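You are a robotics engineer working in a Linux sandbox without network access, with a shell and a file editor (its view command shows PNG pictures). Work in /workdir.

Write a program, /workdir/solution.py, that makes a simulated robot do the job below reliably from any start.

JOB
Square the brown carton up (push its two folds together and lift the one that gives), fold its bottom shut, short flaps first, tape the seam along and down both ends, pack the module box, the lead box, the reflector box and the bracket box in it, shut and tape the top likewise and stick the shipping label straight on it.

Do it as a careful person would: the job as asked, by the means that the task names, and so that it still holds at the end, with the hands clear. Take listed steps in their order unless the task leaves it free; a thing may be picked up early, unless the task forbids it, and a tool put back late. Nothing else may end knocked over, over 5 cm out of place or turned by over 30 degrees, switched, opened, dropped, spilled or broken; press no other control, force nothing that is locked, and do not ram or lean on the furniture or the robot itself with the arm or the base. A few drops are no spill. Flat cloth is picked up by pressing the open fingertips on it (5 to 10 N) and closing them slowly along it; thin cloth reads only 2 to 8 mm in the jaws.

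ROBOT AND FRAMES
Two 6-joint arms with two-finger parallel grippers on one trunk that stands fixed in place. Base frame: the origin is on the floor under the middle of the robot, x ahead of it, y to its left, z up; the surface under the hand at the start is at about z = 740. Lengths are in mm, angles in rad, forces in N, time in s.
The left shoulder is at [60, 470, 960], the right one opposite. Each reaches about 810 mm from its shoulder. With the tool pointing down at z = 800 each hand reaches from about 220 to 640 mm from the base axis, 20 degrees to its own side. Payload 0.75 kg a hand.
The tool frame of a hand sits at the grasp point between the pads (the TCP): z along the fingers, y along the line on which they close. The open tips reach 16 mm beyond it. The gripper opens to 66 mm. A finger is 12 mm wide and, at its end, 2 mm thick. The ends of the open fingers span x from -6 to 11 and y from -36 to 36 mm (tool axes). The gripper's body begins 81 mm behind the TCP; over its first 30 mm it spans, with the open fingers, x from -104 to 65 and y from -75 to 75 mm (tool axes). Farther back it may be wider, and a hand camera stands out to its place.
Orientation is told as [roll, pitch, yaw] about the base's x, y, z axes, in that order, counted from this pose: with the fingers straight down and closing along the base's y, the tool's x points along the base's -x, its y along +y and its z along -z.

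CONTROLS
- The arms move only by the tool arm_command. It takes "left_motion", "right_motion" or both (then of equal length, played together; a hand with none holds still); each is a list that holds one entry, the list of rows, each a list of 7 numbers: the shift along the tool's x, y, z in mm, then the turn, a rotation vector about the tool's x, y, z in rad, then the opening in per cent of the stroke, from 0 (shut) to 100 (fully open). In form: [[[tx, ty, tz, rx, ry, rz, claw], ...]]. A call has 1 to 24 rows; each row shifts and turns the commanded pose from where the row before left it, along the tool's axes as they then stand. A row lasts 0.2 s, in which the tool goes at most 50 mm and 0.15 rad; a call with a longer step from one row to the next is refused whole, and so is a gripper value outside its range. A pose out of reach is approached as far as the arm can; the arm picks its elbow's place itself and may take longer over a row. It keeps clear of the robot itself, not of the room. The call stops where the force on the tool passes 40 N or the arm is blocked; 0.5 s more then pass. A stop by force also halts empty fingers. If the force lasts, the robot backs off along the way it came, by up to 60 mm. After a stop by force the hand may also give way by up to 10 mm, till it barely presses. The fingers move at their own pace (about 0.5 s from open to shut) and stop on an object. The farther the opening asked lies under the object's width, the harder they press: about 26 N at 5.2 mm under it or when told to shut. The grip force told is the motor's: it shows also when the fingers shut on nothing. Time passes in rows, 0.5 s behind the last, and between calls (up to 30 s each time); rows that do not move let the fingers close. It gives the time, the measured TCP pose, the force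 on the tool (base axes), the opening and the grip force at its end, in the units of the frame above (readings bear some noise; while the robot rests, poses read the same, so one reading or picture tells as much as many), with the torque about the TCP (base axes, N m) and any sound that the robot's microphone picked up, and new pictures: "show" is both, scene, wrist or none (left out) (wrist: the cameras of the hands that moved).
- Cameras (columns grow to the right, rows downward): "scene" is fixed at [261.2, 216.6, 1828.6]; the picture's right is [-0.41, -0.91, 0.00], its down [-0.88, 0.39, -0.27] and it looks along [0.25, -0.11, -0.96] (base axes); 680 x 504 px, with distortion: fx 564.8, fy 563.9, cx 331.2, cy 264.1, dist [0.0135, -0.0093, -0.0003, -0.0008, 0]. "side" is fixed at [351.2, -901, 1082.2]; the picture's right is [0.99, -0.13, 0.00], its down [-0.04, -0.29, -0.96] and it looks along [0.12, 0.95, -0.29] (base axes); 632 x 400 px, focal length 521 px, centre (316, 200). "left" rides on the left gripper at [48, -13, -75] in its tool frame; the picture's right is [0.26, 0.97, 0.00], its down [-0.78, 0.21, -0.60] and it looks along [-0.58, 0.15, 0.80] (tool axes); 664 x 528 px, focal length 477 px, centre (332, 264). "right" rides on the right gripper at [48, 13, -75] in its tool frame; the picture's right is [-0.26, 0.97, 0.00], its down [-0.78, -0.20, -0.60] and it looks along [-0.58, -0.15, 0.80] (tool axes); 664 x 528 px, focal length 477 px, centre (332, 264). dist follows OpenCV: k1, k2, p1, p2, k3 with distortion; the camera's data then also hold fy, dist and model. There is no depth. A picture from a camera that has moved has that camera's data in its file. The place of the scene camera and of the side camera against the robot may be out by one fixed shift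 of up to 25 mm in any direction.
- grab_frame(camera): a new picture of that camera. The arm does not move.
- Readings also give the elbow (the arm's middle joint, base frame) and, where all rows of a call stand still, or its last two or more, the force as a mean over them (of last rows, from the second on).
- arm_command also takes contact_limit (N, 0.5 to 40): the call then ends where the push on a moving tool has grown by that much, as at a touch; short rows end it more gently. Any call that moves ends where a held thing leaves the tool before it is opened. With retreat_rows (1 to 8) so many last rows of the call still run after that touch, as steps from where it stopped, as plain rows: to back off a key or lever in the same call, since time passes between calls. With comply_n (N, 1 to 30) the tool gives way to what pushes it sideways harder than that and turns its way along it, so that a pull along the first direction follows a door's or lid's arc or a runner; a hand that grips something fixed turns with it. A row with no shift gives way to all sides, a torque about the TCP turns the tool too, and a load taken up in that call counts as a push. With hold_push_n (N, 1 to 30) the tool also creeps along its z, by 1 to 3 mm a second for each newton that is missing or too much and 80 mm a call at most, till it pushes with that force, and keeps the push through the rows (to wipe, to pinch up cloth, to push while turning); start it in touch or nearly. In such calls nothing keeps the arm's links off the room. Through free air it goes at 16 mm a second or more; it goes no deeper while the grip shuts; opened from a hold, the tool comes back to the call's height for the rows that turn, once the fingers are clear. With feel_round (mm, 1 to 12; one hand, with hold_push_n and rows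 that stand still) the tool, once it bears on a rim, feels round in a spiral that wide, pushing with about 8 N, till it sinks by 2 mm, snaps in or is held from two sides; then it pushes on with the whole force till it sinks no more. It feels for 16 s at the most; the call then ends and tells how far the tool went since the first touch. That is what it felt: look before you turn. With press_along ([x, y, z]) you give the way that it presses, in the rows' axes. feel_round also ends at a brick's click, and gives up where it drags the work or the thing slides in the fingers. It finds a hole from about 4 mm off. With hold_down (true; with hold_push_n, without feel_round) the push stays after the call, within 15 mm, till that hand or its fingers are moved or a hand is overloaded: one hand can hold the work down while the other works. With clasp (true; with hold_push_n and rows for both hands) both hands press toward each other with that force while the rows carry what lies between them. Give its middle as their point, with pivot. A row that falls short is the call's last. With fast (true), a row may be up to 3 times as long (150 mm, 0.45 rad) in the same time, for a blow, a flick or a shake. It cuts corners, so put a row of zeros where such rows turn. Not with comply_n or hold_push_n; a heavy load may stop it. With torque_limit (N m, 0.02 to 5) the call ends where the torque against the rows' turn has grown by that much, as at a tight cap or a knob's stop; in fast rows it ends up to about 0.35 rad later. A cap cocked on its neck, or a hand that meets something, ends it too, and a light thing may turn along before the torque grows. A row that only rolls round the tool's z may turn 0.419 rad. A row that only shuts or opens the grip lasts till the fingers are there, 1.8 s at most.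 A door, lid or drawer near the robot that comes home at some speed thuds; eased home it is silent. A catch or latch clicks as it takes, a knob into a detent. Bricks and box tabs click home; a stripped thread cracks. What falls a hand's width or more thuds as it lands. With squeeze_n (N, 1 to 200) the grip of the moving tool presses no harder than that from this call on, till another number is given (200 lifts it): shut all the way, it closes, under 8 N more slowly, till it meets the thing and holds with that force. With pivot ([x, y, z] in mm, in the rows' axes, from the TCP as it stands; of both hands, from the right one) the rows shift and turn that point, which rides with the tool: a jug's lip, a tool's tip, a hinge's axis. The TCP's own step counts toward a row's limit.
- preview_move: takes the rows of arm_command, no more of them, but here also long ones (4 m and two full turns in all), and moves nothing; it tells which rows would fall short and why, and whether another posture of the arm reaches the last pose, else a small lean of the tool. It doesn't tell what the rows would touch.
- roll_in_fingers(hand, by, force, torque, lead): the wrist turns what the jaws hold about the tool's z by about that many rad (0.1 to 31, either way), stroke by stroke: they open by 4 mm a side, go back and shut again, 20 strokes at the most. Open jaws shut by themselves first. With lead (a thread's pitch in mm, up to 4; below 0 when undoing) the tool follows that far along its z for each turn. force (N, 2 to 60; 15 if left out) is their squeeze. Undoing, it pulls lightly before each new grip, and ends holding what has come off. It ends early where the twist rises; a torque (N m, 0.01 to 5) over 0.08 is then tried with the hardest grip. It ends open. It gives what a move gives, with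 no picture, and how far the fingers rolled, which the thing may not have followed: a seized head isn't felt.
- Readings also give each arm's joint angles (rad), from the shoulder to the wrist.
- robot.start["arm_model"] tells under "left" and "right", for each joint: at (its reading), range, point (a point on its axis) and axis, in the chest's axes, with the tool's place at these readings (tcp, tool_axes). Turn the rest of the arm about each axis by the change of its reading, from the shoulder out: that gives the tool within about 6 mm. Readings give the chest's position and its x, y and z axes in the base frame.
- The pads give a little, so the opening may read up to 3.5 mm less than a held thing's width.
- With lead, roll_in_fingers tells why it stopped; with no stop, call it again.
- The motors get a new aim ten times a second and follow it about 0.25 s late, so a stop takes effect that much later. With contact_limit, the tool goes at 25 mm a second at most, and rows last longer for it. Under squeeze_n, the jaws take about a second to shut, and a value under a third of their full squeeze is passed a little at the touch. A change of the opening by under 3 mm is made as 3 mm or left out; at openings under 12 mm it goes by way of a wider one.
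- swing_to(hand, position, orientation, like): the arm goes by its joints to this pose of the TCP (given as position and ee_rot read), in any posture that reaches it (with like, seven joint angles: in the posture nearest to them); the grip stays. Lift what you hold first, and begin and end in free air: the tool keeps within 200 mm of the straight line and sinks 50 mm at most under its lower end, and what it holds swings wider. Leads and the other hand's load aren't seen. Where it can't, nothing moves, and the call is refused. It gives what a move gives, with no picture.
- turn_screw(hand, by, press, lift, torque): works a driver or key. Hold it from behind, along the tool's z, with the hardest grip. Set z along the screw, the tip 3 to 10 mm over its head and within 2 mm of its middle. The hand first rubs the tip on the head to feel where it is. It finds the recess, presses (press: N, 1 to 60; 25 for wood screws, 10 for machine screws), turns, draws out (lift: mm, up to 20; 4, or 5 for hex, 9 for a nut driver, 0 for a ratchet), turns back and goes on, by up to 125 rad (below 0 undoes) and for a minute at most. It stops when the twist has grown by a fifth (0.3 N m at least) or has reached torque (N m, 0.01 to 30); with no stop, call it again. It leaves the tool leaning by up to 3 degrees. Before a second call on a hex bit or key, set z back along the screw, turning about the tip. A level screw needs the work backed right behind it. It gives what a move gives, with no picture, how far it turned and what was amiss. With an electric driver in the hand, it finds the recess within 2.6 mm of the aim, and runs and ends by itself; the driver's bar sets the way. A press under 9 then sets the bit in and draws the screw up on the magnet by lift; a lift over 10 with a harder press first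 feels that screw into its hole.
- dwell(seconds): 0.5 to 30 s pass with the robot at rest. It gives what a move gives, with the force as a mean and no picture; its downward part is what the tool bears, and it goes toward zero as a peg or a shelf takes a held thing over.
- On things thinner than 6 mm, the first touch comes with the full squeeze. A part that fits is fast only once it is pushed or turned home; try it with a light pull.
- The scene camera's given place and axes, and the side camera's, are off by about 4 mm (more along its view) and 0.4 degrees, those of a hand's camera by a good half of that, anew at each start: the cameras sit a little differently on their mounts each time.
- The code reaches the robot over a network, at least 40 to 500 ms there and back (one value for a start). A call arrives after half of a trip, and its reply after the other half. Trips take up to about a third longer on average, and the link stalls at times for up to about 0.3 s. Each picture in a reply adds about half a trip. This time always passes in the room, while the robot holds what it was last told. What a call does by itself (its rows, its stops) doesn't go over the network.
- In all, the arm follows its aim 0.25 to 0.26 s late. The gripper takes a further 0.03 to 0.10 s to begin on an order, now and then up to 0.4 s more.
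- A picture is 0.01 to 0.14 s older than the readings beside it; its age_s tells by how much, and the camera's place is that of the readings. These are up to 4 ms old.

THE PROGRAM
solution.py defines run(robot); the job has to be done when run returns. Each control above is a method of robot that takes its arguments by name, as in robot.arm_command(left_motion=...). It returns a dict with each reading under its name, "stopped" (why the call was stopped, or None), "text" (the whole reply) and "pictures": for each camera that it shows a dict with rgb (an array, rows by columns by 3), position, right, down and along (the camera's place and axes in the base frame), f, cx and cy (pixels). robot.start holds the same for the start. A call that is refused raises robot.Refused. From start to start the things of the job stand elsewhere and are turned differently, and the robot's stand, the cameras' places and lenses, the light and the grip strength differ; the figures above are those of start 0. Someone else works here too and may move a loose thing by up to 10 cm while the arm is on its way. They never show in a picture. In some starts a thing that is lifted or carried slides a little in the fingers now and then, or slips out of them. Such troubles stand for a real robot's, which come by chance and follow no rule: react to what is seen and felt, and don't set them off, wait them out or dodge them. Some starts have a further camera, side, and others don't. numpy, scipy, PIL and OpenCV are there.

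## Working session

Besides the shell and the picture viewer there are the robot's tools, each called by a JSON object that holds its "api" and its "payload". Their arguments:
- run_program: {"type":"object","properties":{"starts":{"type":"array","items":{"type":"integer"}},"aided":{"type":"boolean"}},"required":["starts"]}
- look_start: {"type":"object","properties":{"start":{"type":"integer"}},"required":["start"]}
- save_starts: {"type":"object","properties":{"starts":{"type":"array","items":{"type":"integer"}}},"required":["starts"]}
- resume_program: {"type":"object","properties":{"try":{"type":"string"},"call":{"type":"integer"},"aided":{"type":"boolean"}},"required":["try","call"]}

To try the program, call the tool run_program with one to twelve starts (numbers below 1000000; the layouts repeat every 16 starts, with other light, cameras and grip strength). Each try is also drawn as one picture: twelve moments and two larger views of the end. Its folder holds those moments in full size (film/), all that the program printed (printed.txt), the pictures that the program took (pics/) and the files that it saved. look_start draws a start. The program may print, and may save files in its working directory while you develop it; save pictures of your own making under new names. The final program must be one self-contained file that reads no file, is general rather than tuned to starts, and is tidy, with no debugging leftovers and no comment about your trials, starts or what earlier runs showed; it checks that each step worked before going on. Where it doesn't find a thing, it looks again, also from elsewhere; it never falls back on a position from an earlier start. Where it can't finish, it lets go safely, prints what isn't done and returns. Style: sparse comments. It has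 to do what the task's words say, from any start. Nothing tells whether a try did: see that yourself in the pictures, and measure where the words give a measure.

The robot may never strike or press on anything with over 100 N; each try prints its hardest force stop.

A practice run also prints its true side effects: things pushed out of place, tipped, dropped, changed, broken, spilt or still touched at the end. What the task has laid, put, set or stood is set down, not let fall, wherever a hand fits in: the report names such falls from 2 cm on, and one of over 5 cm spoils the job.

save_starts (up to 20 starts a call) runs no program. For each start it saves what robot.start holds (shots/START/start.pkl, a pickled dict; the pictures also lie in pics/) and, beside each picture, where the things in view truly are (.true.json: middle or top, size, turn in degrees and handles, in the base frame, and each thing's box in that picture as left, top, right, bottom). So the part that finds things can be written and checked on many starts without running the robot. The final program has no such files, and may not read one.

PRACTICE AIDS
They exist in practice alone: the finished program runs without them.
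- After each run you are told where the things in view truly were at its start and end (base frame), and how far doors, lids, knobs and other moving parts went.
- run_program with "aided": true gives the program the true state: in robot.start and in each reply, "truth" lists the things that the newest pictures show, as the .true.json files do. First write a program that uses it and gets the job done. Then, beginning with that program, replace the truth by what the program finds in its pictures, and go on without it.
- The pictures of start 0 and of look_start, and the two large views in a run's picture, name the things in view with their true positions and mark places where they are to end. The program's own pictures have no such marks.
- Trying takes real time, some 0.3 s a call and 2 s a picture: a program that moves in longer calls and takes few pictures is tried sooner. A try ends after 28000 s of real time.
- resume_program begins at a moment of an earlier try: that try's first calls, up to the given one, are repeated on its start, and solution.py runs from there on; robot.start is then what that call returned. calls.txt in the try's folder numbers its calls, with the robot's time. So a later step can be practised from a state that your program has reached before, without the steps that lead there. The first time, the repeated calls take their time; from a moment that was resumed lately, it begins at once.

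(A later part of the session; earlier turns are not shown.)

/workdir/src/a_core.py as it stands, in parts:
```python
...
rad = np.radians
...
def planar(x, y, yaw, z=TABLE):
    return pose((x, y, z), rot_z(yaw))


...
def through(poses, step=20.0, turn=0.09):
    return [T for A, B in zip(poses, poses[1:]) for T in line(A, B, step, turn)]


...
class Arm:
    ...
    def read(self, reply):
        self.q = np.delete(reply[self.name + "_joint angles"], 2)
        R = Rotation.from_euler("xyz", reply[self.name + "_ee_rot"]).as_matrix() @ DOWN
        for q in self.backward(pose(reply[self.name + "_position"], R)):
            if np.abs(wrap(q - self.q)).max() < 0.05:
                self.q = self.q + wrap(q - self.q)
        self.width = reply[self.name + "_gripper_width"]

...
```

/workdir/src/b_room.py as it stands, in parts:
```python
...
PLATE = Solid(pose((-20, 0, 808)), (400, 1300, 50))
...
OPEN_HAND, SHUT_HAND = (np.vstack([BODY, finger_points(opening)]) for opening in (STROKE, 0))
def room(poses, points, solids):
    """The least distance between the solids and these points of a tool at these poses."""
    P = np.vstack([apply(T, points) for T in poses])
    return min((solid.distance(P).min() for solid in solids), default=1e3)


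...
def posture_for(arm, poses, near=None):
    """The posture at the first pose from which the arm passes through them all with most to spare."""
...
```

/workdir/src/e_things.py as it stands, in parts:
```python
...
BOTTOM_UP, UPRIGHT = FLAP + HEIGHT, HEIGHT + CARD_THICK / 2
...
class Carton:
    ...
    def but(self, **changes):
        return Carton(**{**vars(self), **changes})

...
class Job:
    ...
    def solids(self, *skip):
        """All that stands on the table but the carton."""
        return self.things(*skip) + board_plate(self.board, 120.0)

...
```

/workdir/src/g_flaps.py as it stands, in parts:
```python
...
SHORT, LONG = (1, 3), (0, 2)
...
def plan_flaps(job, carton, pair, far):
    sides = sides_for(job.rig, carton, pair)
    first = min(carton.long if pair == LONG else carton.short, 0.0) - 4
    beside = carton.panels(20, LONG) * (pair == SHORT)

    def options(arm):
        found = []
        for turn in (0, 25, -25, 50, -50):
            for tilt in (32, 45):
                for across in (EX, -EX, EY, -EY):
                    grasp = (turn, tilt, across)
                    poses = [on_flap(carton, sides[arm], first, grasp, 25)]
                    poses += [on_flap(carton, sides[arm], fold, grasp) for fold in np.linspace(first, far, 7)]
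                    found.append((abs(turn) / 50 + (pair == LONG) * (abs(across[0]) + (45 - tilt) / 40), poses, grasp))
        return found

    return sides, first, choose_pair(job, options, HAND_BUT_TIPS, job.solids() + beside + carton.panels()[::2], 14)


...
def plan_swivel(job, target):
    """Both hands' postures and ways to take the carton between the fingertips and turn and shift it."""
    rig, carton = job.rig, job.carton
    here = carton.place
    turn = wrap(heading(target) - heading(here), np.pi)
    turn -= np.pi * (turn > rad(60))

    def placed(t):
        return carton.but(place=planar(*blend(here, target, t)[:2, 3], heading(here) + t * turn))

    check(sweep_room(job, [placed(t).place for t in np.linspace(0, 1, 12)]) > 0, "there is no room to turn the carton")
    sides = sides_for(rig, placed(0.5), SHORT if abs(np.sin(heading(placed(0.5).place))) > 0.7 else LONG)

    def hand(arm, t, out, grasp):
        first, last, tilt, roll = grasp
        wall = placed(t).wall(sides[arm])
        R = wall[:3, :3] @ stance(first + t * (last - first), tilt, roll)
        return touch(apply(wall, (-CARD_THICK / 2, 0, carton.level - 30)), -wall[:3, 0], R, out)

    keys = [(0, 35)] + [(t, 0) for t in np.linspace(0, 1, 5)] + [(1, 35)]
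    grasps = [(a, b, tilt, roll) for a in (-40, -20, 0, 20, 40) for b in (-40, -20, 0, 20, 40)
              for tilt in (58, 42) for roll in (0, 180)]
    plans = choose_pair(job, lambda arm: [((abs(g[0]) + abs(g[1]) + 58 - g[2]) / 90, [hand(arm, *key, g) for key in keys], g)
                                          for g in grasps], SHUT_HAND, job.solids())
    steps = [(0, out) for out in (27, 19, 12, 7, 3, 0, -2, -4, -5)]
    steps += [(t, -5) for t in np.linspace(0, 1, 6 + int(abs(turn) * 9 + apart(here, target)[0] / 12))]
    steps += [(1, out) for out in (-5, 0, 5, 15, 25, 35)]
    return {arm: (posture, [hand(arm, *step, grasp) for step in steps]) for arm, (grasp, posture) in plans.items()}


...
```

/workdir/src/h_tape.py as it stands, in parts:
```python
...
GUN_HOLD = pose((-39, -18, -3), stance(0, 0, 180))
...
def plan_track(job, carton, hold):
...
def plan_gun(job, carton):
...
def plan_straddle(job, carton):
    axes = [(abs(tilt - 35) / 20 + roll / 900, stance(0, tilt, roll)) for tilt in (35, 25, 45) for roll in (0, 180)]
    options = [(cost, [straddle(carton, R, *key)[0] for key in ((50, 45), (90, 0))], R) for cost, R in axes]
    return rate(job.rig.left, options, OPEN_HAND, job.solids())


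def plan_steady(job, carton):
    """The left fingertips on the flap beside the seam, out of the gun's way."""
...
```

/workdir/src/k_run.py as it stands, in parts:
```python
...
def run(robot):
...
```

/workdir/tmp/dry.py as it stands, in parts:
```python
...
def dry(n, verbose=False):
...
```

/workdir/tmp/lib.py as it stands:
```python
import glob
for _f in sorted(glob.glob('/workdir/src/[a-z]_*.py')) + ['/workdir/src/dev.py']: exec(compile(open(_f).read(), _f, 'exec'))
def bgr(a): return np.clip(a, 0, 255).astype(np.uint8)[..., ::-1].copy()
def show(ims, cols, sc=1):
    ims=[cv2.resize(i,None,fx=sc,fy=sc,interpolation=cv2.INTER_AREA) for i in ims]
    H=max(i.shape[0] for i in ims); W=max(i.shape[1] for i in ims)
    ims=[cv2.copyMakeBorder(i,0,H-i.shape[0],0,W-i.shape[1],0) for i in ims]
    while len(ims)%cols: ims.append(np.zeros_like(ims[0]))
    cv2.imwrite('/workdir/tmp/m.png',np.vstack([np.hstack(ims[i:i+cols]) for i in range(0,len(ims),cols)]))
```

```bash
        return cost + plan_put(job, arm, name, hold)[0], (arm, hold, posture)

    return cheapest(plan, [(cost, (arm, hold)) for arm in job.rig.arms for cost, hold in holds_for(size)], 60)


def draw_near(job, name):
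    """Hooks the fingertips behind a box that no hand can take, and draws it closer."""
    box, size = job.places[name], job.sizes[name]
    arm = job.rig.left if box[1, 3] > 0 else job.rig.right
    toward, options = azimuth_of(box[:3, 3] - arm.shoulder), []
    for axis, half in ((sign * box[:3, k], size[k] / 2) for k in (0, 1) for sign in (1, -1)):
        off = abs(wrap(azimuth_of(axis) - toward, 360))
        for tilt in (42, 32, 52) * int(off < 70):
            for roll in (0, 180):
                R = stance(toward, tilt, roll)
                spot = box[:3, 3] + size[2] / 2 * EZ + axis * (half + 10 + 10 * np.tan(rad(tilt)))
                poses = [tip_at(spot + d, R) for d in (40 * EZ, -12 * EZ, -12 * EZ - 95 * axis, 40 * EZ - 90 * axis)]
                free = room([shifted(box, -d * axis) for d in (25, 50, 80)], Solid(pose(), size).points(), job.solids(name) + [job.carton.bulk()])
                options.append((off / 60 + tilt / 60 + 3 * (free < 3), poses, poses))
    poses, posture = choose(arm, options, SHUT_HAND, job.solids(name) + [job.carton.bulk()])
    job.go(arm, posture, 0)
    job.glance()
    job.rig.move(arm, *poses[1:], step=6)
    job.survey(free=("long",), wanted=[name])


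def pick(job, name):
    rig = job.rig
    try:
        arm, hold, posture = plan_pick(job, name)
    except Failed:
        draw_near(job, name)
        arm, hold, posture = plan_pick(job, name)
    job.go(arm, posture, STROKE)
    rig.settle(arm)
    before = job.places[name]
    check(job.sight(rig.look(arm), name) and apart(before, job.places[name])[0] < 15, f"the {name} was moved")
    grasp = min((job.places[name] @ pose(R=rot_z(yaw)) @ hold for yaw in (0, np.pi)), key=lambda T: apart(T, arm.goal())[1])
    width = width_in(job.sizes[name], hold)
    rig.move(arm, grasp @ pose((0, 0, -28)), step=12)
    rig.settle(arm, within=1.0)
    rig.move(arm, grasp, step=5)
    check(np.linalg.norm(arm.miss()) < 6, f"a finger has come down on the {name}")
    if abs(rig.grip(arm, 0) - width + 1) > 4:
        rig.grip(arm, STROKE)
        raise Failed(f"the fingers have not met the {name}")
    way = [grasp] + line(grasp, shifted(grasp, 50 * EZ), 8)
    job.take_up(arm, name, hold)
    job.way_back[arm] = way, STROKE
    rig.play({arm: way})
    job.check_grip(arm)
    return arm


def pack(job, name):
    rig = job.rig
    holding = [arm for arm, (held, _) in job.held.items() if held == name]
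    job.survey(free=("long",), wanted=[name] * (not holding))
    arm = holding[0] if holding else pick(job, name)
    job.go(arm, plan_put(job, arm, name, job.held[arm][1])[2])
    job.check_grip(arm)
    job.glance()
    hold = job.held[arm][1]
    _, (poses, slot), _ = plan_put(job, arm, name, hold)
    rig.move(arm, *poses[:2], step=14)
    rig.settle(arm)
    rig.move(arm, *poses[2:], step=7)
    check(arm.miss()[2] < 12, f"the {name} does not go down into the carton")
    job.let_go(arm)
    rig.grip(arm, width_in(job.sizes[name], hold) + 7)
    job.loose.remove(name)
    job.packed[name] = slot
    rig.move(arm, poses[-1] @ pose((0, 0, -20)), step=5)
    rig.move(arm, poses[1], poses[0], step=14)
E
cat > src/j_label.py <<'E'


# ---------------------------------------------------------------- the label

def stick_label(job):
    job.survey(wanted=["label"])
E
cat > src/k_run.py <<'E'


# ---------------------------------------------------------------- the whole job

def back_off(job):
    """Takes each hand away from what it may be touching."""
    rig = job.rig
    for arm in rig.arms:
        arm.load = arm.load[:1] * (arm in job.held)
        here, solids = arm.place(), job.solids() + [job.carton.bulk()] if job.board is not None else []
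        if room([here], np.vstack([OPEN_HAND, arm.carried]), solids + [TOP]) < 25:
            for back, up in ((45, 45), (45, 10), (20, 40), (15, 0)):
                try:
                    rig.move(arm, here @ pose((0, 0, -back / 3)), shifted(here @ pose((0, 0, -back)), up * EZ), step=8)
                    break
                except Failed:
                    continue


def attempt(job, step, *arguments, tries=4):
    for left in range(tries, 0, -1):
        try:
            return step(job, *arguments)
        except (Failed, job.rig.robot.Refused) as trouble:
            print(f"{step.__name__.replace('_', ' ')}: {trouble}")
            back_off(job)
            if left == 1:
                raise


def stand_back(job):
    """Leaves both hands empty and clear."""
    for arm in job.rig.arms:
        try:
            if arm in job.held:
                job.put_back(arm)
            if job.board is not None:
                job.park(arm)
        except (Failed, job.rig.robot.Refused) as trouble:
            print(f"standing back: {trouble}")


STEPS = [("finding the things", [(calibrate,), (take_stock,)]),
         ("squaring the carton", [(open_flat,), (stand_up,), (make_square,)]),
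         ("shutting the bottom", [(fold_short_flaps,), (to_bench,), (fold_long_flaps,)]),
         ("taping the bottom", [(tape_seam,)]),
         ("packing", [(turn_over,), (to_bench,), (spread_flaps,), *[(pack, name) for name in BOXES]]),
         ("shutting the top", [(to_bench,), (fold_short_flaps,), (fold_long_flaps,)]),
         ("taping the top", [(tape_seam,)]),
         ("labelling", [(stick_label,)])]


def run(robot):
    job = Job(Rig(robot))
    for n, (_, steps) in enumerate(STEPS):
        try:
            for step in steps:
                attempt(job, *step)
        except (Failed, robot.Refused):
            print("Not done:", ", ".join(name for name, _ in STEPS[n:]))
            break
    stand_back(job)
E
python3 - <<'E'
p='/workdir/src/e_things.py'; s=open(p).read()
s=s.replace('''    def put_back(self, arm):''','''    def check_grip(self, arm):
        name, hold = self.held[arm]
        if arm.width < 12:
            self.let_go(arm)
            raise Failed(f"the {name} has slipped out of the fingers")

    def put_back(self, arm):''')
open(p,'w').write(s)
E
cp src/dev.py old/dev_v1.py
cat > src/dev.py <<'E'


# ---- development harness
import os, pickle, time, json, traceback
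np.set_printoptions(precision=1, suppress=True, linewidth=200)
class Counted:
    def __init__(self, robot):
        self._r = robot; self.n = 0; self.start = robot.start; self.Refused = robot.Refused; self.last = robot.start; self.truth = {}
    def __getattr__(self, name):
        f = getattr(self._r, name)
        def g(**k):
            try: r = f(**k)
            except self.Refused as e:
                print(f'   #{self.n} {name} REFUSED', str(e)[:140]); raise
            self.n += 1
            if 'time' in r: self.last = r
            extra = [l for l in r.get('text', '').split('\n') if l and not l.startswith(('time', 'left_', 'right_', 'chest', 'picture')) and 'joints allow' not in l and 'stops so far' not in l]
            if r.get('stopped'): extra.append('STOPPED ' + str(r['stopped']))
            if extra and name != 'grab_frame': print(f'   #{self.n} {name}:', ' | '.join(extra)[:200])
            if r.get('pictures'):
                self.truth = {t['name'].replace('brown carton ', ''): t for t in r.get('truth', [])}
            return r
        return g
class _P(pickle.Pickler):
    def persistent_id(self, o):
        if isinstance(o, type) and globals().get(o.__name__) is o and o.__module__ == Counted.__module__: return 'cls:' + o.__name__
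        if isinstance(o, Counted): return 'robot'
def checkpoint(job, name):
    robot = job.rig.robot
    _P(open(f'ck_{name}.pkl', 'wb')).dump((robot.n, job))
    print(f'== ck_{name}: call {robot.n} t {robot.last["time"]:.0f} cpu {time.process_time():.0f}')
def restore(robot, path):
    class U(pickle.Unpickler):
        def persistent_load(self, k): return robot if k == 'robot' else globals()[k[4:]]
    n, job = U(open('/workdir/runs/' + path, 'rb')).load()
    if robot is not None: robot.n = n
    return job
def keep(name, obj): _P(open(name + '.pkl', 'wb')).dump((0, obj))
def report(arm, tag=''):
    r = RIG.robot.last; P = arm.place(); G = arm.goal()
    print(f'{tag} [{RIG.robot.n}] {arm.name} at', P[:3, 3], 'err', P[:3, 3] - G[:3, 3], 'F', r[arm.name + '_contact_force'], 'w', arm.width)
def snap(*cams):
    tr = {}
    for c in cams or ('scene', 'side'):
        if c in RIG.robot.start['pictures']: RIG.call('grab_frame', camera=c); tr.update(RIG.robot.truth)
    RIG.robot.truth = tr
def true_carton(T=None):
    T = T or RIG.robot.truth
    th = [t['now'] if 'back' not in k else 180 - t['now'] for k, t in T.items() if k.endswith('wall')]
    a = rad(th[0]) if th else np.pi / 2
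    c, s = np.cos(a), np.sin(a)
    walls = dict(front=vec(0, 75 * c, -75 * s - 1.7), back=vec(0, -75 * c, 75 * s + 1.7), left=vec(0, 110 + 1.7 * s, 1.7 * c), right=vec(0, -110 - 1.7 * s, -1.7 * c))
    P, Q = [], []
    for k, t in T.items():
        w = k.split()
        if k == 'brown carton': P.append(walls['front']); Q.append(t['centre'])
        elif w[-1] == 'wall': P.append(walls[w[0]]); Q.append(t['centre'])
        elif w[-1] == 'flap': P.append(walls[w[0]] + EX * (50.5 if w[0] in ('front', 'back') else 46.5) * (1 if w[1] == 'top' else -1)); Q.append(t['pivot'])
    if len(P) < 3: return None, None
    P, Q = np.array(P), np.array(Q)
    R = Rotation.align_vectors(Q - Q.mean(0), P - P.mean(0))[0].as_matrix()
    return pose(Q.mean(0) - R @ P.mean(0), R), np.degrees(a)
def truth_line():
    T = RIG.robot.truth
    if not T: return ''
    C, th = true_carton()
    fl = ' '.join(f"{''.join(w[0] for w in k.split()[:2])}={t['now']:.0f}" for k, t in sorted(T.items()) if k.endswith('flap') and abs(t['now']) > 2)
    if C is None: return ' | true ' + fl + str([(t['centre'], t['yaw'], t['tilt']) for k, t in T.items() if k == 'brown carton'])
    return f" | true {C[:3, 3].round()} az {wrap(azimuth_of(C[:3, 1]), 180):.0f} axis {(100 * C[:3, 0]).round().astype(int)} th {th:.0f} " + fl
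def state(tag='', cams=('scene', 'side')):
    if cams: snap(*cams)
    print(f'{tag} [{RIG.robot.n}]' + truth_line())
def _told(c):
    return f"{c.place[:2, 3].round()} az {np.degrees(heading(c.place)):.0f} {'lying' if c.lying else round(c.level)} th {c.angle:.0f} short {c.short:.0f} long {c.long:.0f}"
_survey, _glance = Job.survey, Job.glance
def survey(job, *a, **k):
    before = dict(job.places)
    _survey(job, *a, **k)
    moved = [f'{n} {flat_values(T) * (1, 1, 57.3)}' for n, T in job.places.items() if n not in before or apart(before[n], T)[0] > 8]
    print(f'  survey [{job.rig.robot.n}]', _told(job.carton) + truth_line(), *moved)
def glance(job):
    _glance(job); print(f'  glance [{job.rig.robot.n}]' + truth_line())
Job.survey, Job.glance = survey, glance
FLAT_STEPS = [step for _, steps in STEPS for step in steps]
def dev_run(robot, resume=None, until=99, tries=2, then=None):
    global RIG
    robot = Counted(robot)
    job = restore(robot, resume) if resume else Job(Rig(robot))
    RIG = job.rig
    first = int(resume.split('ck_')[1][:2]) + 1 if resume else 0
    try:
        for k, step in list(enumerate(FLAT_STEPS))[first:until + 1]:
            attempt(job, *step, tries=tries)
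            checkpoint(job, f'{k:02d}_{step[0].__name__}')
        if then: then(job)
        if until >= len(FLAT_STEPS): stand_back(job)
    except (Failed, robot.Refused) as e:
        print('GAVE UP', e, [f'{f.name}:{f.lineno}' for f in traceback.extract_tb(e.__traceback__)][2:])
        checkpoint(job, 'failed'); state('end')
    return job
E
./build.sh; cat > tmp/dry.py <<'E'
# kinematic dry run with perfect perception: python3 tmp/dry.py layouts...
import sys
exec(open('/workdir/tmp/lib.py').read())
TR = pickle.load(open('/workdir/tmp/layouts.pkl', 'rb'))
class Fake:
    class Refused(Exception): pass
    def __init__(s, n): s.start = pickle.load(open(f'/workdir/shots/{n}/start.pkl', 'rb')); s.t = 0; s.calls = 0
    def reply(s, **k):
        r = dict(time=s.t, stopped=None, text='heard: snap', pictures={}, truth=[])
        for a in RIG.arms:
            T = a.forward(a.aim); r[a.name + '_position'] = T[:3, 3]; r[a.name + '_ee_rot'] = Rotation.from_matrix(T[:3, :3] @ DOWN).as_euler('xyz'); r[a.name + '_joint angles'] = np.insert(a.aim, 2, 0)
            w = 0
            for name, P in list(JOB.places.items()):
                if name == 'tape gun' and np.linalg.norm(apply(P, (-39, -18, 0)) - T[:3, 3]) < 15: w = 22
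                if name in BOXES and Solid(P, JOB.sizes[name]).distance(T[:3, 3]) < 8 and s.open[a.name]: w = np.abs(T[:3, 1] @ P[:3, :3]) @ JOB.sizes[name]
            if a in JOB.held: w = a.width
            r[a.name + '_gripper_width'] = max(a.claw * .66, w); r[a.name + '_contact_force'] = r[a.name + '_ft_torque'] = [0, 0, 0]
            s.open[a.name] = r[a.name + '_gripper_width'] > 10
        s.calls += 1
        return r
    open = dict(left=True, right=True)
    arm_command = swing_to = dwell = grab_frame = reply
def fake_survey(job, *expected, free=(), wanted=()):
    job.park()
    c = job.carton
    if c.lying and c.angle > 30: c.angle = 45.0
    if 'drawn' in vars(job): job.places[job.drawn[0]] = job.drawn[1]; del job.drawn
Job.survey = fake_survey; Job.glance = lambda job: None
Job.sight = lambda *a: True
Job.sight_carton = lambda job, view, expected, *a, **k: expected[0]
Rig.look = lambda *a: None
tape_on = lambda *a: np.ones(3)
Job.look_in_hand = lambda *a: None
_draw = draw_near
def draw_near(job, name):
    B = job.places[name]; job.drawn = (name, shifted(B, -75 * unit((B[:3, 3] - job.rig.left.shoulder) * (1, 1, 0)))); print('   (draw near)', name); _draw(job, name)
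def dry(n, verbose=False):
    global RIG, JOB
    robot = Fake(n % 16); RIG = Rig(robot); JOB = job = Job(RIG); L = TR[n]
    job.edge, job.board, job.carton = L['edge'], planar(*L['board']), Carton(planar(*L['carton']), angle=2.0, lying=True)
    job.places = {k: v.copy() for k, v in L['places'].items()}; job.feeder = job.places['label']
    for a in RIG.arms: RIG.swing(a, parked(a))
    out = []
    for k, step in list(enumerate(FLAT_STEPS))[2:]:
        t = time.process_time(); c = robot.calls
        try: step[0](job, *step[1:])
        except Failed as e:
            print(n, 'FAILED', k, step[0].__name__, step[1:], e, [f'{f.name}:{f.lineno}' for f in traceback.extract_tb(e.__traceback__)][1:], _told(job.carton)); return job
        if verbose: print(' ', k, step[0].__name__, f'{time.process_time() - t:.1f}s {robot.calls - c} calls', _told(job.carton))
    stand_back(job)
    print(n, 'ok', robot.calls, 'calls', _told(job.carton), {k[:3]: v[:2, 3].round() for k, v in job.packed.items()})
    return job
if __name__ == '__main__':
    ns = [int(a) for a in sys.argv[1:]] or range(16)
    for n in ns: dry(n, len(ns) == 1); sys.stdout.flush()
E
cat > tmp/mklayouts.py <<'E'
__name__='x'; exec(open('/workdir/tmp/t8.py').read())
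guns={0:(470,-245,14),1:(504,-209,0),2:(517,-215,0),3:(490,-178,4),4:(504,-260,0),5:(492,-162,10),8:(504,-410,0),9:(460,-315,0),12:(556,-261,-22),13:(454,-310,0),14:(519,-266,1)}
out={}
for s in range(16):
    rig,v,t=setup(s); job=Job(rig); job.sight_fixtures(v)
    tt={k.replace('brown carton ',''):o for k,o in t.items()}
    F=spot_flat(v); 
    C,th=true_carton(tt)
    yaw=np.arctan2(-C[0,1],C[1,1]); Fp=planar(*C[:2,3],yaw)@pose((0,75,0))
    places={}
    for n in BOXES:
        if n in t: places[n]=planar(*t[n]['centre'][:2],rad(t[n]['yaw']),t[n]['centre'][2])
        else: print(s,'missing',n)
    o=t.get('shipping label')
    a=rad(o['yaw']+90); a=a if np.cos(a)>0 else a+np.pi
    places['label']=planar(*o['centre'][:2],a,815)
    job.carton=Carton(Fp,angle=2.,lying=True)
    g=guns.get(s)
    if g is None:
        job.sight(v,'tape gun'); g=flat_values(job.places['tape gun'])*(1,1,57.3) if 'tape gun' in job.places else None
    print(s,job.edge,flat_values(job.board)*(1,1,57.3),flat_values(Fp)*(1,1,57.3),None if F is None else flat_values(F)*(1,1,57.3),'gun',g,'label',flat_values(places['label'])*(1,1,57.3))
    if g is None: g=(490,Fp[1,3]-390,0)
    places['tape gun']=planar(g[0],g[1],rad(g[2]),769)
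    out[s]=dict(edge=job.edge,board=flat_values(job.board),carton=flat_values(Fp),places=places)
pickle.dump(out,open('/workdir/tmp/layouts.pkl','wb'))
E
python3 tmp/mklayouts.py
```

```text
0 302.0 [785.1  -0.1   0.1] [413.9  84.5  25.3] [427.1  87.4  26. ] gun (470, -245, 14) label [661. 228.  -1.]
1 294.0 [779.7  37.2   0.8] [474.9 155.    0. ] [481.4 139.    2. ] gun (504, -209, 0) label [605. 370.   0.]
2 242.0 [730.   48.5  -1.4] [434.  128.2 -17.7] [439.2 143.3 -18. ] gun (517, -215, 0) label [594. 327. -29.]
3 188.0 [672.4  62.8  -0.3] [389.4 115.1 -19.7] [389.7 130.5 -20. ] gun (490, -178, 4) label [555. 377. -17.]
4 282.0 [765.7   3.   -0.2] [475. 105.   0.] [472. 111.   0.] gun (504, -260, 0) label [605. 320.   0.]
5 230.0 [696.  -28.8  -3.1] [396.8 156.3   3.7] [390.8 146.8   4. ] gun (492, -162, 10) label [569. 412.  -8.]
6 192.0 [ 647.1 -155.6   -8. ] [311.9  40.1   3.2] [317.4  27.    2. ] gun None label [520. 287.   8.]
7 254.0 [729.2  66.   -2.2] [389.7   9.9  15.2] [407.3  20.1  16. ] gun None label [574. 325. -29.]
8 288.0 [ 773.7 -160.6    0.2] [475. -45.   0.] [476. -57.   0.] gun (504, -410, 0) label [605. 170.   0.]
9 232.0 [672.2 -27.5   5.3] [429.6  43.8 -10.6] [425.   29.9 -10. ] gun (460, -315, 0) label [600. 293.  -1.]
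10 244.0 [ 689.8 -209.5    7. ] [440.   -4.4  12.9] [448.4   5.4  12. ] gun None label [583. 154.   4.]
11 262.0 [747.3 -41.4  -0.3] [424.9  55.   -0. ] [448.  67.   0.] gun None label [555. 270.   0.]
12 294.0 [768.7 -24.3   1.9] [428.5  97.1  19.3] [434.3  90.5  20. ] gun (556, -261, -22) label [637. 297.  11.]
13 246.0 [732.3 -50.4   0.1] [424.8  55.    0. ] [433.4  55.    2. ] gun (454, -310, 0) label [555. 270.   0.]
14 294.0 [728.4 -84.8   6.2] [438.8 115.1   0.3] [448. 103.   0.] gun (519, -266, 1) label [636. 352. -23.]
15 226.0 [659.5 -90.7  -9.1] [448.7  54.   -2.3] [440.  39.   0.] gun None label [600. 267.  -7.]
```

```bash
cd /workdir; sed -i 's/if g is None: g=(490,Fp\[1,3\]-390,0)/if g is None: g=(*apply(Fp,(29,-365,0))[:2],np.degrees(yaw))/' tmp/mklayouts.py; python3 tmp/mklayouts.py >/dev/null; time python3 tmp/dry.py 13
```

```text
  2 open_flat 1.7s 47 calls [468.  55.] az 0 lying th 45 short 0 long 0
  3 stand_up 0.6s 15 calls [428.  15.] az -90 177 th 57 short 0 long 0
  4 make_square 0.6s 13 calls [400.  15.] az 69 177 th 90 short 0 long 0
13 FAILED 5 fold_short_flaps () the two hands find no way to get there together ['fold_short_flaps:94', 'fold_flaps:63', 'plan_flaps:57', 'choose_pair:24'] [400.  15.] az 69 177 th 90 short 0 long 0
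real	0m3.646s
user	0m3.830s
sys	0m0.020s
```

```bash
cd /workdir; cat > tmp/dbg.py <<'E'
import sys; _a=sys.argv; __name__='x'
exec(open('/workdir/tmp/dry.py').read())
_rate=rate; LOG=[]
def rate(arm, options, points, solids, enough=20.0, moving=()):
    try: return _rate(arm, options, points, solids, enough, moving)
    except Failed:
        LOG.append((arm, options, points, solids, moving)); raise
def explain(arm, options, points, solids, moving):
    rows=[]
    for cost,poses,tag in options:
        d=[room(poses,points,[s]) for s in solids]; k=int(np.argmin(d))
        mv=min([room([T], points, there) for T, there in zip(poses, moving)],default=999)
        sp=posture_for(arm, poses[:1]+through(poses,20,.15), arm.aim)[0]
        pl=room(poses,OPEN_HAND,[PLATE]); pi=int(np.argmin([room([T],points,[solids[k]]) for T in poses]))
        rows.append((min(d[k],mv,pl,sp*100+6),f'cost {cost:.2f} solid {k}/{len(solids)} at {solids[k].T[:3,3].round()} pose {pi} d {d[k]:.0f} plate {pl:.0f} moving {mv:.0f} spare {sp:.2f}'))
    print(arm.name,len(options),'options')
    for r in sorted(rows,key=lambda r:-r[0])[:4]: print('   ',r[1])
job=dry(int(_a[1]))
for l in LOG[-int(_a[2]) if len(_a)>2 else -2:]: explain(*l)
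E
python3 tmp/dbg.py 13
```

```text
13 FAILED 5 fold_short_flaps () the two hands find no way to get there together ['fold_short_flaps:94', 'fold_flaps:63', 'plan_flaps:57', 'choose_pair:24'] [400.  15.] az 69 177 th 90 short 0 long 0
right 40 options
    cost 0.00 solid 12/19 at [321.  46. 955.] pose 7 d -1 plate 159 moving 999 spare 0.57
    cost 0.00 solid 12/19 at [321.  46. 955.] pose 7 d -1 plate 158 moving 999 spare 0.18
    cost 0.00 solid 12/19 at [321.  46. 955.] pose 6 d -1 plate 159 moving 999 spare 0.33
    cost 0.00 solid 12/19 at [321.  46. 955.] pose 6 d -1 plate 151 moving 999 spare 0.18
left 40 options
    cost 0.00 solid 12/19 at [321.  46. 955.] pose 7 d -1 plate 214 moving 999 spare 0.48
    cost 0.00 solid 12/19 at [321.  46. 955.] pose 6 d -1 plate 214 moving 999 spare 0.47
    cost 0.00 solid 12/19 at [321.  46. 955.] pose 7 d -1 plate 214 moving 999 spare 0.48
    cost 0.00 solid 12/19 at [321.  46. 955.] pose 7 d -1 plate 214 moving 999 spare 0.47
```

```bash
cd /workdir; cat tmp/e22.py | head -40; sed -n 1,30p tmp/e23.py; cat runs/046*/printed.txt | cut -c1-200 | head -30
```

```text
def run(robot):
    global RIG
    robot = Counted(robot); job = restore(robot, '044_start13/ck_square.pkl'); RIG = rig = job.rig
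    L, R = rig.left, rig.right; U = job.U; ups = dict(zip(rig.arms, job.ups))
    def fold(path): rig.play({a: [flap_pose(U, a.side, t, out, up=ups[a], tilt=np.interp(t, [90, 150], [32, 12]), r=np.interp(t, [90, 150], [56, 50])) for t, out in path] for a in rig.arms})
    fold([(0, o) for o in (18, 12, 6, 2, 0)]); at = 0
    for top, wait in ((100, 0), (100, 30), (125, 0), (140, 0), (140, 0), (140, 30)):
        fold([(t, 0) for t in range(at, top + 1, 5)])
        if wait: rig.call('dwell', seconds=wait)
        state(f'{top} {wait}', ('side',) if wait or top < 140 else ('side', 'left', 'scene'))
        at = 40; fold([(t, 0) for t in range(top, at, -10)]); state('   rest', ('side',))
    snap('scene', 'left')
    checkpoint(job, 'short')
def run(robot):
    global RIG
    robot = Counted(robot); job = restore(robot, '045_start13/ck_short.pkl'); RIG = rig = job.rig
    L, R = rig.left, rig.right; U = job.U
    rig.play({a: line(a.goal(), shifted(a.goal(), vec(0, 30 * a.side, 90))) for a in rig.arms})
    tube = [Solid(U @ pose((0, 0, 127)), (160, 230, 254))]
    inw = {L: 0, R: 180}; Rs = {}
    def P(arm, a, Rm, out=0): return push_pose(U, inw[arm], 76.7, 177, a, Rm, out)
    for arm, azs in ((R, (110, 100)), (L, (-70, -60))):
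        opts = []
        for az in azs:
            for roll in (0, 180, 45, -45, 135, -135):
                Rm = axes_for(az, 45, roll)
                opts.append((abs(np.sin(rad(roll))) + abs(az - azs[0]) / 30, [P(arm, 0, Rm, 25)] + [P(arm, a, Rm) for a in range(0, 91, 15)], (Rm, az, roll)))
        (Rs[arm], *tag), q = choose(arm, opts, SHUT_POINTS, job.S); print(arm.name, tag)
        travel(rig, arm, q, job.S + tube)
    def fold(path): rig.play({a: [P(a, t, Rs[a], out) for t, out in path] for a in rig.arms})
    fold([(0, o) for o in (18, 12, 6, 2, 0)]); at = 0
    for top in (20, 40, 60, 90):
        fold([(t, 0) for t in range(at, top + 1, 4)] + [(top, 0)]); state(f'{top}', ('side', 'scene')); at = top; report(L); report(R)
    job.Rs = [Rs[L], Rs[R]]; checkpoint(job, 'long')
    fold([(t, 0) for t in range(90, 20, -8)]); state('rest', ('side', 'scene'))
    fold([(t, 0) for t in range(20, 95, 6)]); rig.call('dwell', seconds=30); rig.call('dwell', seconds=30); rig.call('dwell', seconds=30); state('held', ('side', 'scene'))
    fold([(t, 0) for t in range(90, 20, -8)]); state('rest', ('side', 'scene'))
right [100, 0]
left [-70, 0]
20 [204] mid [403.6  -0.5 866.7] axis [   0    0 -100] yaw -24 th 89 bb=12 bt=1 fb=11 ft=1 lb=80 rb=83
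 [204] left at [333.9  34.4 984.7] err [-5.3 -0.7  0.1] dq [ 0.5 -0.4  0.6  0.6 -0.3 -0.5] F [-11.2, 8.5, 0.5] w 0.0
 [204] right at [467.3 -38.  985.7] err [ 9.8 -7.5  1.2] dq [-1.1 -0.  -0.2 -0.3 -0.2  0.1] F [17.3, 5.8, 0.8] w 0.0
40 [207] mid [406.8  -3.4 867.7] axis [   1    1 -100] yaw -25 th 90 bb=18 bt=2 fb=21 ft=-1 lb=81 rb=83
 [207] left at [342.8  22.  980.7] err [-13.4  -6.    5.1] dq [ 1.3 -0.8  0.4  1.   0.3 -0.7] F [-18.9, 13.8, 4.0] w 0.0
 [207] right at [463.1 -39.  985. ] err [ 21.9 -15.3   9.1] dq [-2.3 -0.8 -0.3 -0.7 -0.9  0.1] F [22.5, 3.2, 4.1] w 0.0
60 [210] mid [410.5  -7.6 867.6] axis [   0    1 -100] yaw -23 th 90 bb=24 bt=8 fb=26 ft=-5 lb=83 rb=83
 [210] left at [350.5  14.4 978.9] err [-17.4  -8.6  16.4] dq [ 1.6 -1.9  0.1  1.5  1.1 -1.2] F [-22.3, 17.0, 12.8] w 0.0
 [210] right at [462.8 -40.9 983.1] err [ 33.6 -22.4  20.2] dq [-3.5 -1.8 -0.3 -0.4 -1.7 -0.1] F [27.6, 1.8, 8.1] w 0.0
90 [213] mid [399.   -0.5 866.3] axis [   0    0 -100] yaw -22 th 89 bb=83 bt=0 fb=81 ft=3 lb=89 rb=89
 [213] left at [373.8  14.3 944.1] err [-3.2 -4.9  7.7] dq [ 0.6 -0.6 -0.   1.1 -0.6 -0.6] F [-1.4, -2.8, 8.1] w 0.0
 [213] right at [426.  -17.9 943.8] err [ 6.1 -3.3  7.4] dq [-0.7 -0.6 -0.   0.4 -0.1 -0.3] F [4.5, -1.6, 8.0] w 0.0
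== checkpoint long: call 213 t 348.7
rest [216] mid [399.3  -0.5 866.3] axis [   0    0 -100] yaw -22 th 89 bb=42 bt=0 fb=41 ft=2 lb=87 rb=88
held [222] mid [399.5  -0.5 866.3] axis [   0    0 -100] yaw -22 th 89 bb=90 bt=0 fb=90 ft=2 lb=90 rb=90
rest [225] mid [399.4  -0.5 866.3] axis [   0    0 -100] yaw -22 th 89 bb=53 bt=-0 fb=53 ft=2 lb=88 rb=88
```

```bash
cd /workdir; cat runs/045*/printed.txt | cut -c1-200 | head -30; ls runs/045*/pics | tail -8; cat tmp/e21.py | head -20
```

```text
100 0 [163] mid [400.    2.3 866.3] axis [   0    0 -100] yaw -22 th 87 bb=-1 fb=-0 lb=93 lt=-1 rb=97 rt=0
   rest [165] mid [399.8   2.  866.3] axis [   0    0 -100] yaw -22 th 87 bb=-1 fb=-0 lb=50 lt=-1 rb=51 rt=0
100 30 [168] mid [400.1   2.  866.3] axis [   0    0 -100] yaw -22 th 87 bb=-2 fb=-1 lb=97 lt=-1 rb=99 rt=0
   rest [170] mid [400.    2.4 866.3] axis [   0    0 -100] yaw -22 th 87 bb=-2 fb=-1 lb=57 lt=-1 rb=59 rt=0
125 0 [172] mid [400.1   2.4 866.3] axis [   0    0 -100] yaw -22 th 87 bb=-1 fb=-1 lb=117 lt=-1 rb=120 rt=0
   rest [174] mid [400.3   2.2 866.3] axis [   0    0 -100] yaw -22 th 87 bb=-1 fb=-1 lb=64 lt=-1 rb=65 rt=0
140 0 [178] mid [400.1   2.5 866.3] axis [   0    0 -100] yaw -22 th 87 bb=-1 fb=-1 ft=1 lb=131 lt=-1 rb=136 rt=0
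   rest [180] mid [400.1   2.5 866.3] axis [   0    0 -100] yaw -22 th 87 bb=-1 bt=0 fb=-1 lb=72 rb=74 rt=0
140 0 [184] mid [400.1   2.5 866.3] axis [   0    0 -100] yaw -22 th 88 bb=-1 fb=-1 ft=1 lb=130 rb=136 rt=0
   rest [186] mid [400.    2.4 866.3] axis [   0    0 -100] yaw -22 th 87 bb=-1 fb=-1 ft=1 lb=74 rb=78 rt=0
140 30 [189] mid [401.    2.  866.3] axis [   0    0 -100] yaw -22 th 87 bb=-1 fb=-1 ft=1 lb=132 rb=137 rt=0
   rest [191] mid [401.    2.  866.3] axis [   0    0 -100] yaw -22 th 87 bb=-1 fb=-1 ft=1 lb=80 rb=83 rt=0
== checkpoint short: call 193 t 327.5
232_side.json
232_side.png
234_side.json
234_side.png
235_scene.json
235_scene.png
236_left.json
236_left.png
class J:
    def solids(self): return self.S
def corner_pose(centre, psi, th, side, out, w=40, z=160, tilt=65):
    t = rad(th); A = vec(-75 * np.sin(t), 110 + 75 * np.cos(t), 0); az = th / 2 - 90
    b = vec(np.cos(rad(az)), np.sin(rad(az)), 0)
    p = A + b * (w / 2 / np.tan(t / 2) - 3.4 / np.sin(t / 2) - 2.5 - out) + z * EZ
    U = planar(*centre, rad(psi) + (0 if side > 0 else np.pi))
    return fingertip(U, p, lean(az, tilt), np.cross(b, EZ))
def flap_pose(U, side, a, out=0, r=56, tilt=32, up=1, half=111.7, z=173):
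    t = rad(a); p = vec(0, half - r * np.sin(t) + (1.7 + out) * np.cos(t), z + r * np.cos(t) + (1.7 + out) * np.sin(t))
    R = tool_axes(lean(-90, tilt), up * EY)
    return held_at(U @ pose(R=rot_z(0 if side > 0 else np.pi)), p, (R, vec(3, 0, 16) + R.T @ vec(0, -np.cos(t), -np.sin(t)) * (0, 2.2, 0)))
def run(robot):
    global RIG
    robot = Counted(robot); job = restore(robot, '042_start13/ck_stood.pkl'); RIG = rig = job.rig
    L, R = rig.left, rig.right
    c0 = vec(411, 18) + job.off[:2]; c1 = vec(400, 0)
    def where(th): return c0 + (c1 - c0) * np.clip((th - 58) / 40, 0, 1), np.interp(th, [58, 127], [-1, -30])
    tube = [Solid(planar(*c0, 0) @ pose((0, 0, 127)), (140, 310, 254))]
    for arm in rig.arms:
```

```bash
cd /workdir; sed -i 's/beside = carton.panels(20, LONG) \* (pair == SHORT)/beside = carton.but(level=carton.level - 10).panels(20, LONG) * (pair == SHORT)/' src/g_flaps.py; time python3 tmp/dbg.py 13
```

```text
13 FAILED 6 to_bench () the right hand finds no way to get there ['to_bench:132', 'plan_bench:118', 'cheapest:139', 'cheapest:132', 'plan:113', 'bench_cost:92', 'plan_track:39', 'rate:5', 'rate:117', 'check:20'] [400.  15.] az 69 177 th 90 short 88 long 0
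right 1 options
    cost 0.00 solid 7/8 at [-20.   0. 808.] pose 19 d -1 plate 90 moving 999 spare 0.45
right 1 options
    cost 0.00 solid 7/8 at [-20.   0. 808.] pose 19 d -1 plate 90 moving 999 spare 0.26
real	4m30.400s
user	4m30.419s
sys	0m0.132s
```

```bash
cd /workdir; cat > tmp/t10.py <<'E'
import sys; _a=sys.argv; __name__='x'
exec(open('/workdir/tmp/dbg.py').read().split('job=dry')[0])
FLAT_STEPS=FLAT_STEPS[:6]
job=dry(int(_a[1]))
for lv in (BOTTOM_UP,UPRIGHT):
  c=job.carton.but(place=planar(395,-10,rad(-28)),level=lv); shut=c.but(short=90.,long=50.)
  for nm,f in dict(track=lambda:plan_track(job,shut,GUN_HOLD)[0],gun=lambda:plan_gun(job,shut)[0],strad=lambda:plan_straddle(job,shut)[0],steady=lambda:plan_steady(job,shut)[0],long=lambda:[p[0] for p in plan_flaps(job,c,LONG,91.)[2].values()],short=lambda:[p[0] for p in plan_flaps(job,c.but(short=0,long=-30),SHORT,135.)[2].values()],swivel=lambda:len(plan_swivel(job,c.place))).items():
    t=time.time(); LOG.clear()
    try: r=f()
    except Failed as e:
        r=str(e)
        for l in LOG: explain(*l)
    print(nm,r,f'{time.time()-t:.2f}s')
E
python3 tmp/t10.py 13
```

```text
13 ok 101 calls [400.  15.] az 69 177 th 90 short 88 long 0 {}
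track 0.9032763461793136 0.02s
gun 1.9297575970741228 0.05s
strad 0.0 0.01s
steady 0.0 0.01s
long [(0, 45, array([0., 1., 0.])), (0, 45, array([0., 1., 0.]))] 0.67s
right 40 options
    cost 1.00 solid 18/19 at [494. -62. 828.] pose 7 d 3 plate 243 moving 999 spare 0.12
    cost 1.00 solid 14/19 at [ 347. -101.  936.] pose 5 d -3 plate 243 moving 999 spare 0.27
    cost 1.00 solid 14/19 at [ 347. -101.  936.] pose 7 d -4 plate 242 moving 999 spare 0.14
    cost 1.00 solid 14/19 at [ 347. -101.  936.] pose 6 d -4 plate 243 moving 999 spare 0.13
right 40 options
    cost 1.00 solid 18/19 at [494. -62. 828.] pose 7 d 3 plate 243 moving 16 spare 0.12
    cost 1.00 solid 14/19 at [ 347. -101.  936.] pose 5 d -3 plate 243 moving 17 spare 0.27
    cost 1.00 solid 14/19 at [ 347. -101.  936.] pose 7 d -4 plate 242 moving 16 spare 0.14
    cost 1.00 solid 14/19 at [ 347. -101.  936.] pose 6 d -5 plate 246 moving 30 spare 0.10
short the two hands find no way to get there together 2.01s
right 100 options
    cost 0.89 solid 6/11 at [ 491. -300.  769.] pose 2 d 121 plate 70 moving 999 spare -1.00
    cost 0.89 solid 6/11 at [ 491. -300.  769.] pose 2 d 71 plate 22 moving 999 spare -1.00
    cost 1.07 solid 6/11 at [ 491. -300.  769.] pose 3 d 144 plate 96 moving 999 spare -1.00
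    cost 1.07 solid 6/11 at [ 491. -300.  769.] pose 2 d 108 plate 65 moving 999 spare -1.00
right 100 options
    cost 0.89 solid 6/11 at [ 491. -300.  769.] pose 2 d 121 plate 70 moving 149 spare -1.00
    cost 0.89 solid 6/11 at [ 491. -300.  769.] pose 2 d 71 plate 22 moving 149 spare -1.00
    cost 1.07 solid 6/11 at [ 491. -300.  769.] pose 3 d 144 plate 96 moving 149 spare -1.00
    cost 1.07 solid 6/11 at [ 491. -300.  769.] pose 2 d 108 plate 65 moving 149 spare -1.00
swivel the two hands find no way to get there together 3.75s
track 1.1435410264572736 0.02s
gun 1.9297575970741228 0.05s
strad 0.0 0.01s
steady 0.0 0.01s
long [(0, 45, array([0., 1., 0.])), (0, 45, array([0., 1., 0.]))] 0.66s
right 40 options
    cost 1.00 solid 18/19 at [494. -62. 791.] pose 7 d 3 plate 216 moving 999 spare 0.27
    cost 1.00 solid 14/19 at [ 347. -101.  861.] pose 5 d -3 plate 216 moving 999 spare 0.34
    cost 1.00 solid 14/19 at [ 347. -101.  861.] pose 7 d -4 plate 213 moving 999 spare 0.27
    cost 1.00 solid 14/19 at [ 347. -101.  861.] pose 6 d -4 plate 208 moving 999 spare 0.27
right 40 options
    cost 1.00 solid 18/19 at [494. -62. 791.] pose 7 d 3 plate 216 moving 16 spare 0.27
    cost 1.00 solid 14/19 at [ 347. -101.  861.] pose 5 d -3 plate 216 moving 17 spare 0.34
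    cost 1.00 solid 14/19 at [ 347. -101.  861.] pose 7 d -4 plate 213 moving 16 spare 0.27
    cost 1.00 solid 14/19 at [ 347. -101.  861.] pose 6 d -5 plate 223 moving 30 spare 0.25
short the two hands find no way to get there together 2.00s
right 100 options
    cost 0.89 solid 6/11 at [ 491. -300.  769.] pose 2 d 121 plate 70 moving 999 spare -1.00
    cost 0.89 solid 6/11 at [ 491. -300.  769.] pose 2 d 71 plate 22 moving 999 spare -1.00
    cost 1.07 solid 6/11 at [ 491. -300.  769.] pose 3 d 144 plate 96 moving 999 spare -1.00
    cost 1.07 solid 6/11 at [ 491. -300.  769.] pose 2 d 108 plate 65 moving 999 spare -1.00
right 100 options
    cost 0.89 solid 6/11 at [ 491. -300.  769.] pose 2 d 121 plate 70 moving 149 spare -1.00
    cost 0.89 solid 6/11 at [ 491. -300.  769.] pose 2 d 71 plate 22 moving 149 spare -1.00
    cost 1.07 solid 6/11 at [ 491. -300.  769.] pose 3 d 144 plate 96 moving 149 spare -1.00
    cost 1.07 solid 6/11 at [ 491. -300.  769.] pose 2 d 108 plate 65 moving 149 spare -1.00
swivel the two hands find no way to get there together 3.71s
```

```bash
cd /workdir; python3 - <<'E'
p='src/g_flaps.py'; s=open(p).read()
s=s.replace("    turn -= np.pi * (turn > rad(60))\n","    turn += np.pi * (turn < -rad(75))\n")
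s=s.replace("for turn in (0, 25, -25, 50, -50):","for turn in (0, 25, -25, 50, -50):")
open(p,'w').write(s)
E
cat > tmp/t11.py <<'E'
import sys; _a=sys.argv; __name__='x'
exec(open('/workdir/tmp/dbg.py').read().split('job=dry')[0])
FLAT_STEPS=FLAT_STEPS[:6]
job=dry(int(_a[1]))
def rate(arm, options, points, solids, enough=20.0, moving=()):
    LOG.append((arm, options, points, solids, moving)); return _rate(arm, options, points, solids, enough, moving)
c=job.carton.but(place=planar(395,-10,rad(-28))); shut=c.but(short=90.,long=50.)
LOG.clear(); plan_gun(job,shut); plan_track(job,shut,GUN_HOLD)
for l in LOG: explain(*l)
import cProfile,pstats
cProfile.run('plan_swivel(job,c.place); plan_flaps(job,c,LONG,91.)','/tmp/prof'); pstats.Stats('/tmp/prof').sort_stats('cumtime').print_stats(14)
E
python3 tmp/t11.py 13 | cut -c1-150 | grep -v '^$'
```

```text
13 ok 101 calls [400.  15.] az 69 177 th 90 short 88 long 0 {}
right 4 options
    cost 0.33 solid 4/8 at [ 419. -461.  756.] pose 1 d 51 plate 131 moving 999 spare 0.06
    cost 0.00 solid 4/8 at [ 419. -461.  756.] pose 1 d 51 plate 131 moving 999 spare 0.05
    cost 0.33 solid 4/8 at [ 419. -461.  756.] pose 1 d 51 plate 131 moving 999 spare -0.02
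    cost 0.67 solid 4/8 at [ 419. -461.  756.] pose 1 d 51 plate 131 moving 999 spare -0.02
right 1 options
    cost 0.00 solid 7/8 at [-20.   0. 808.] pose 19 d 18 plate 90 moving 999 spare 0.42
Thu Dec 24 11:26:32 2026    /tmp/prof
         1930942 function calls (1930930 primitive calls) in 2.546 seconds
   Ordered by: cumulative time
   List reduced from 169 to 14 due to restriction <14>
   ncalls  tottime  percall  cumtime  percall filename:lineno(function)
        1    0.000    0.000    2.546    2.546 {built-in method builtins.exec}
        1    0.000    0.000    2.546    2.546 <string>:1(<module>)
        2    0.000    0.000    2.519    1.260 /workdir/src/g_flaps.py:14(choose_pair)
        4    0.000    0.000    1.970    0.492 /workdir/src/b_room.py:121(choose)
        4    0.000    0.000    1.970    0.492 /workdir/tmp/t11.py:5(rate)
        4    0.002    0.001    1.970    0.492 /workdir/src/b_room.py:101(rate)
        1    0.000    0.000    1.836    1.836 /workdir/src/g_flaps.py:138(plan_swivel)
     1581    0.004    0.000    1.470    0.001 /workdir/src/b_room.py:55(room)
    14492    0.007    0.000    1.457    0.000 {built-in method builtins.min}
    11392    0.007    0.000    1.428    0.000 /workdir/src/b_room.py:58(<genexpr>)
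     9811    0.246    0.000    1.403    0.000 /workdir/src/b_room.py:14(distance)
    89429    0.919    0.000    0.919    0.000 {method 'reduce' of 'numpy.ufunc' objects}
        1    0.000    0.000    0.710    0.710 /workdir/src/g_flaps.py:41(plan_flaps)
    23832    0.008    0.000    0.626    0.000 {method 'max' of 'numpy.ndarray' objects}
```

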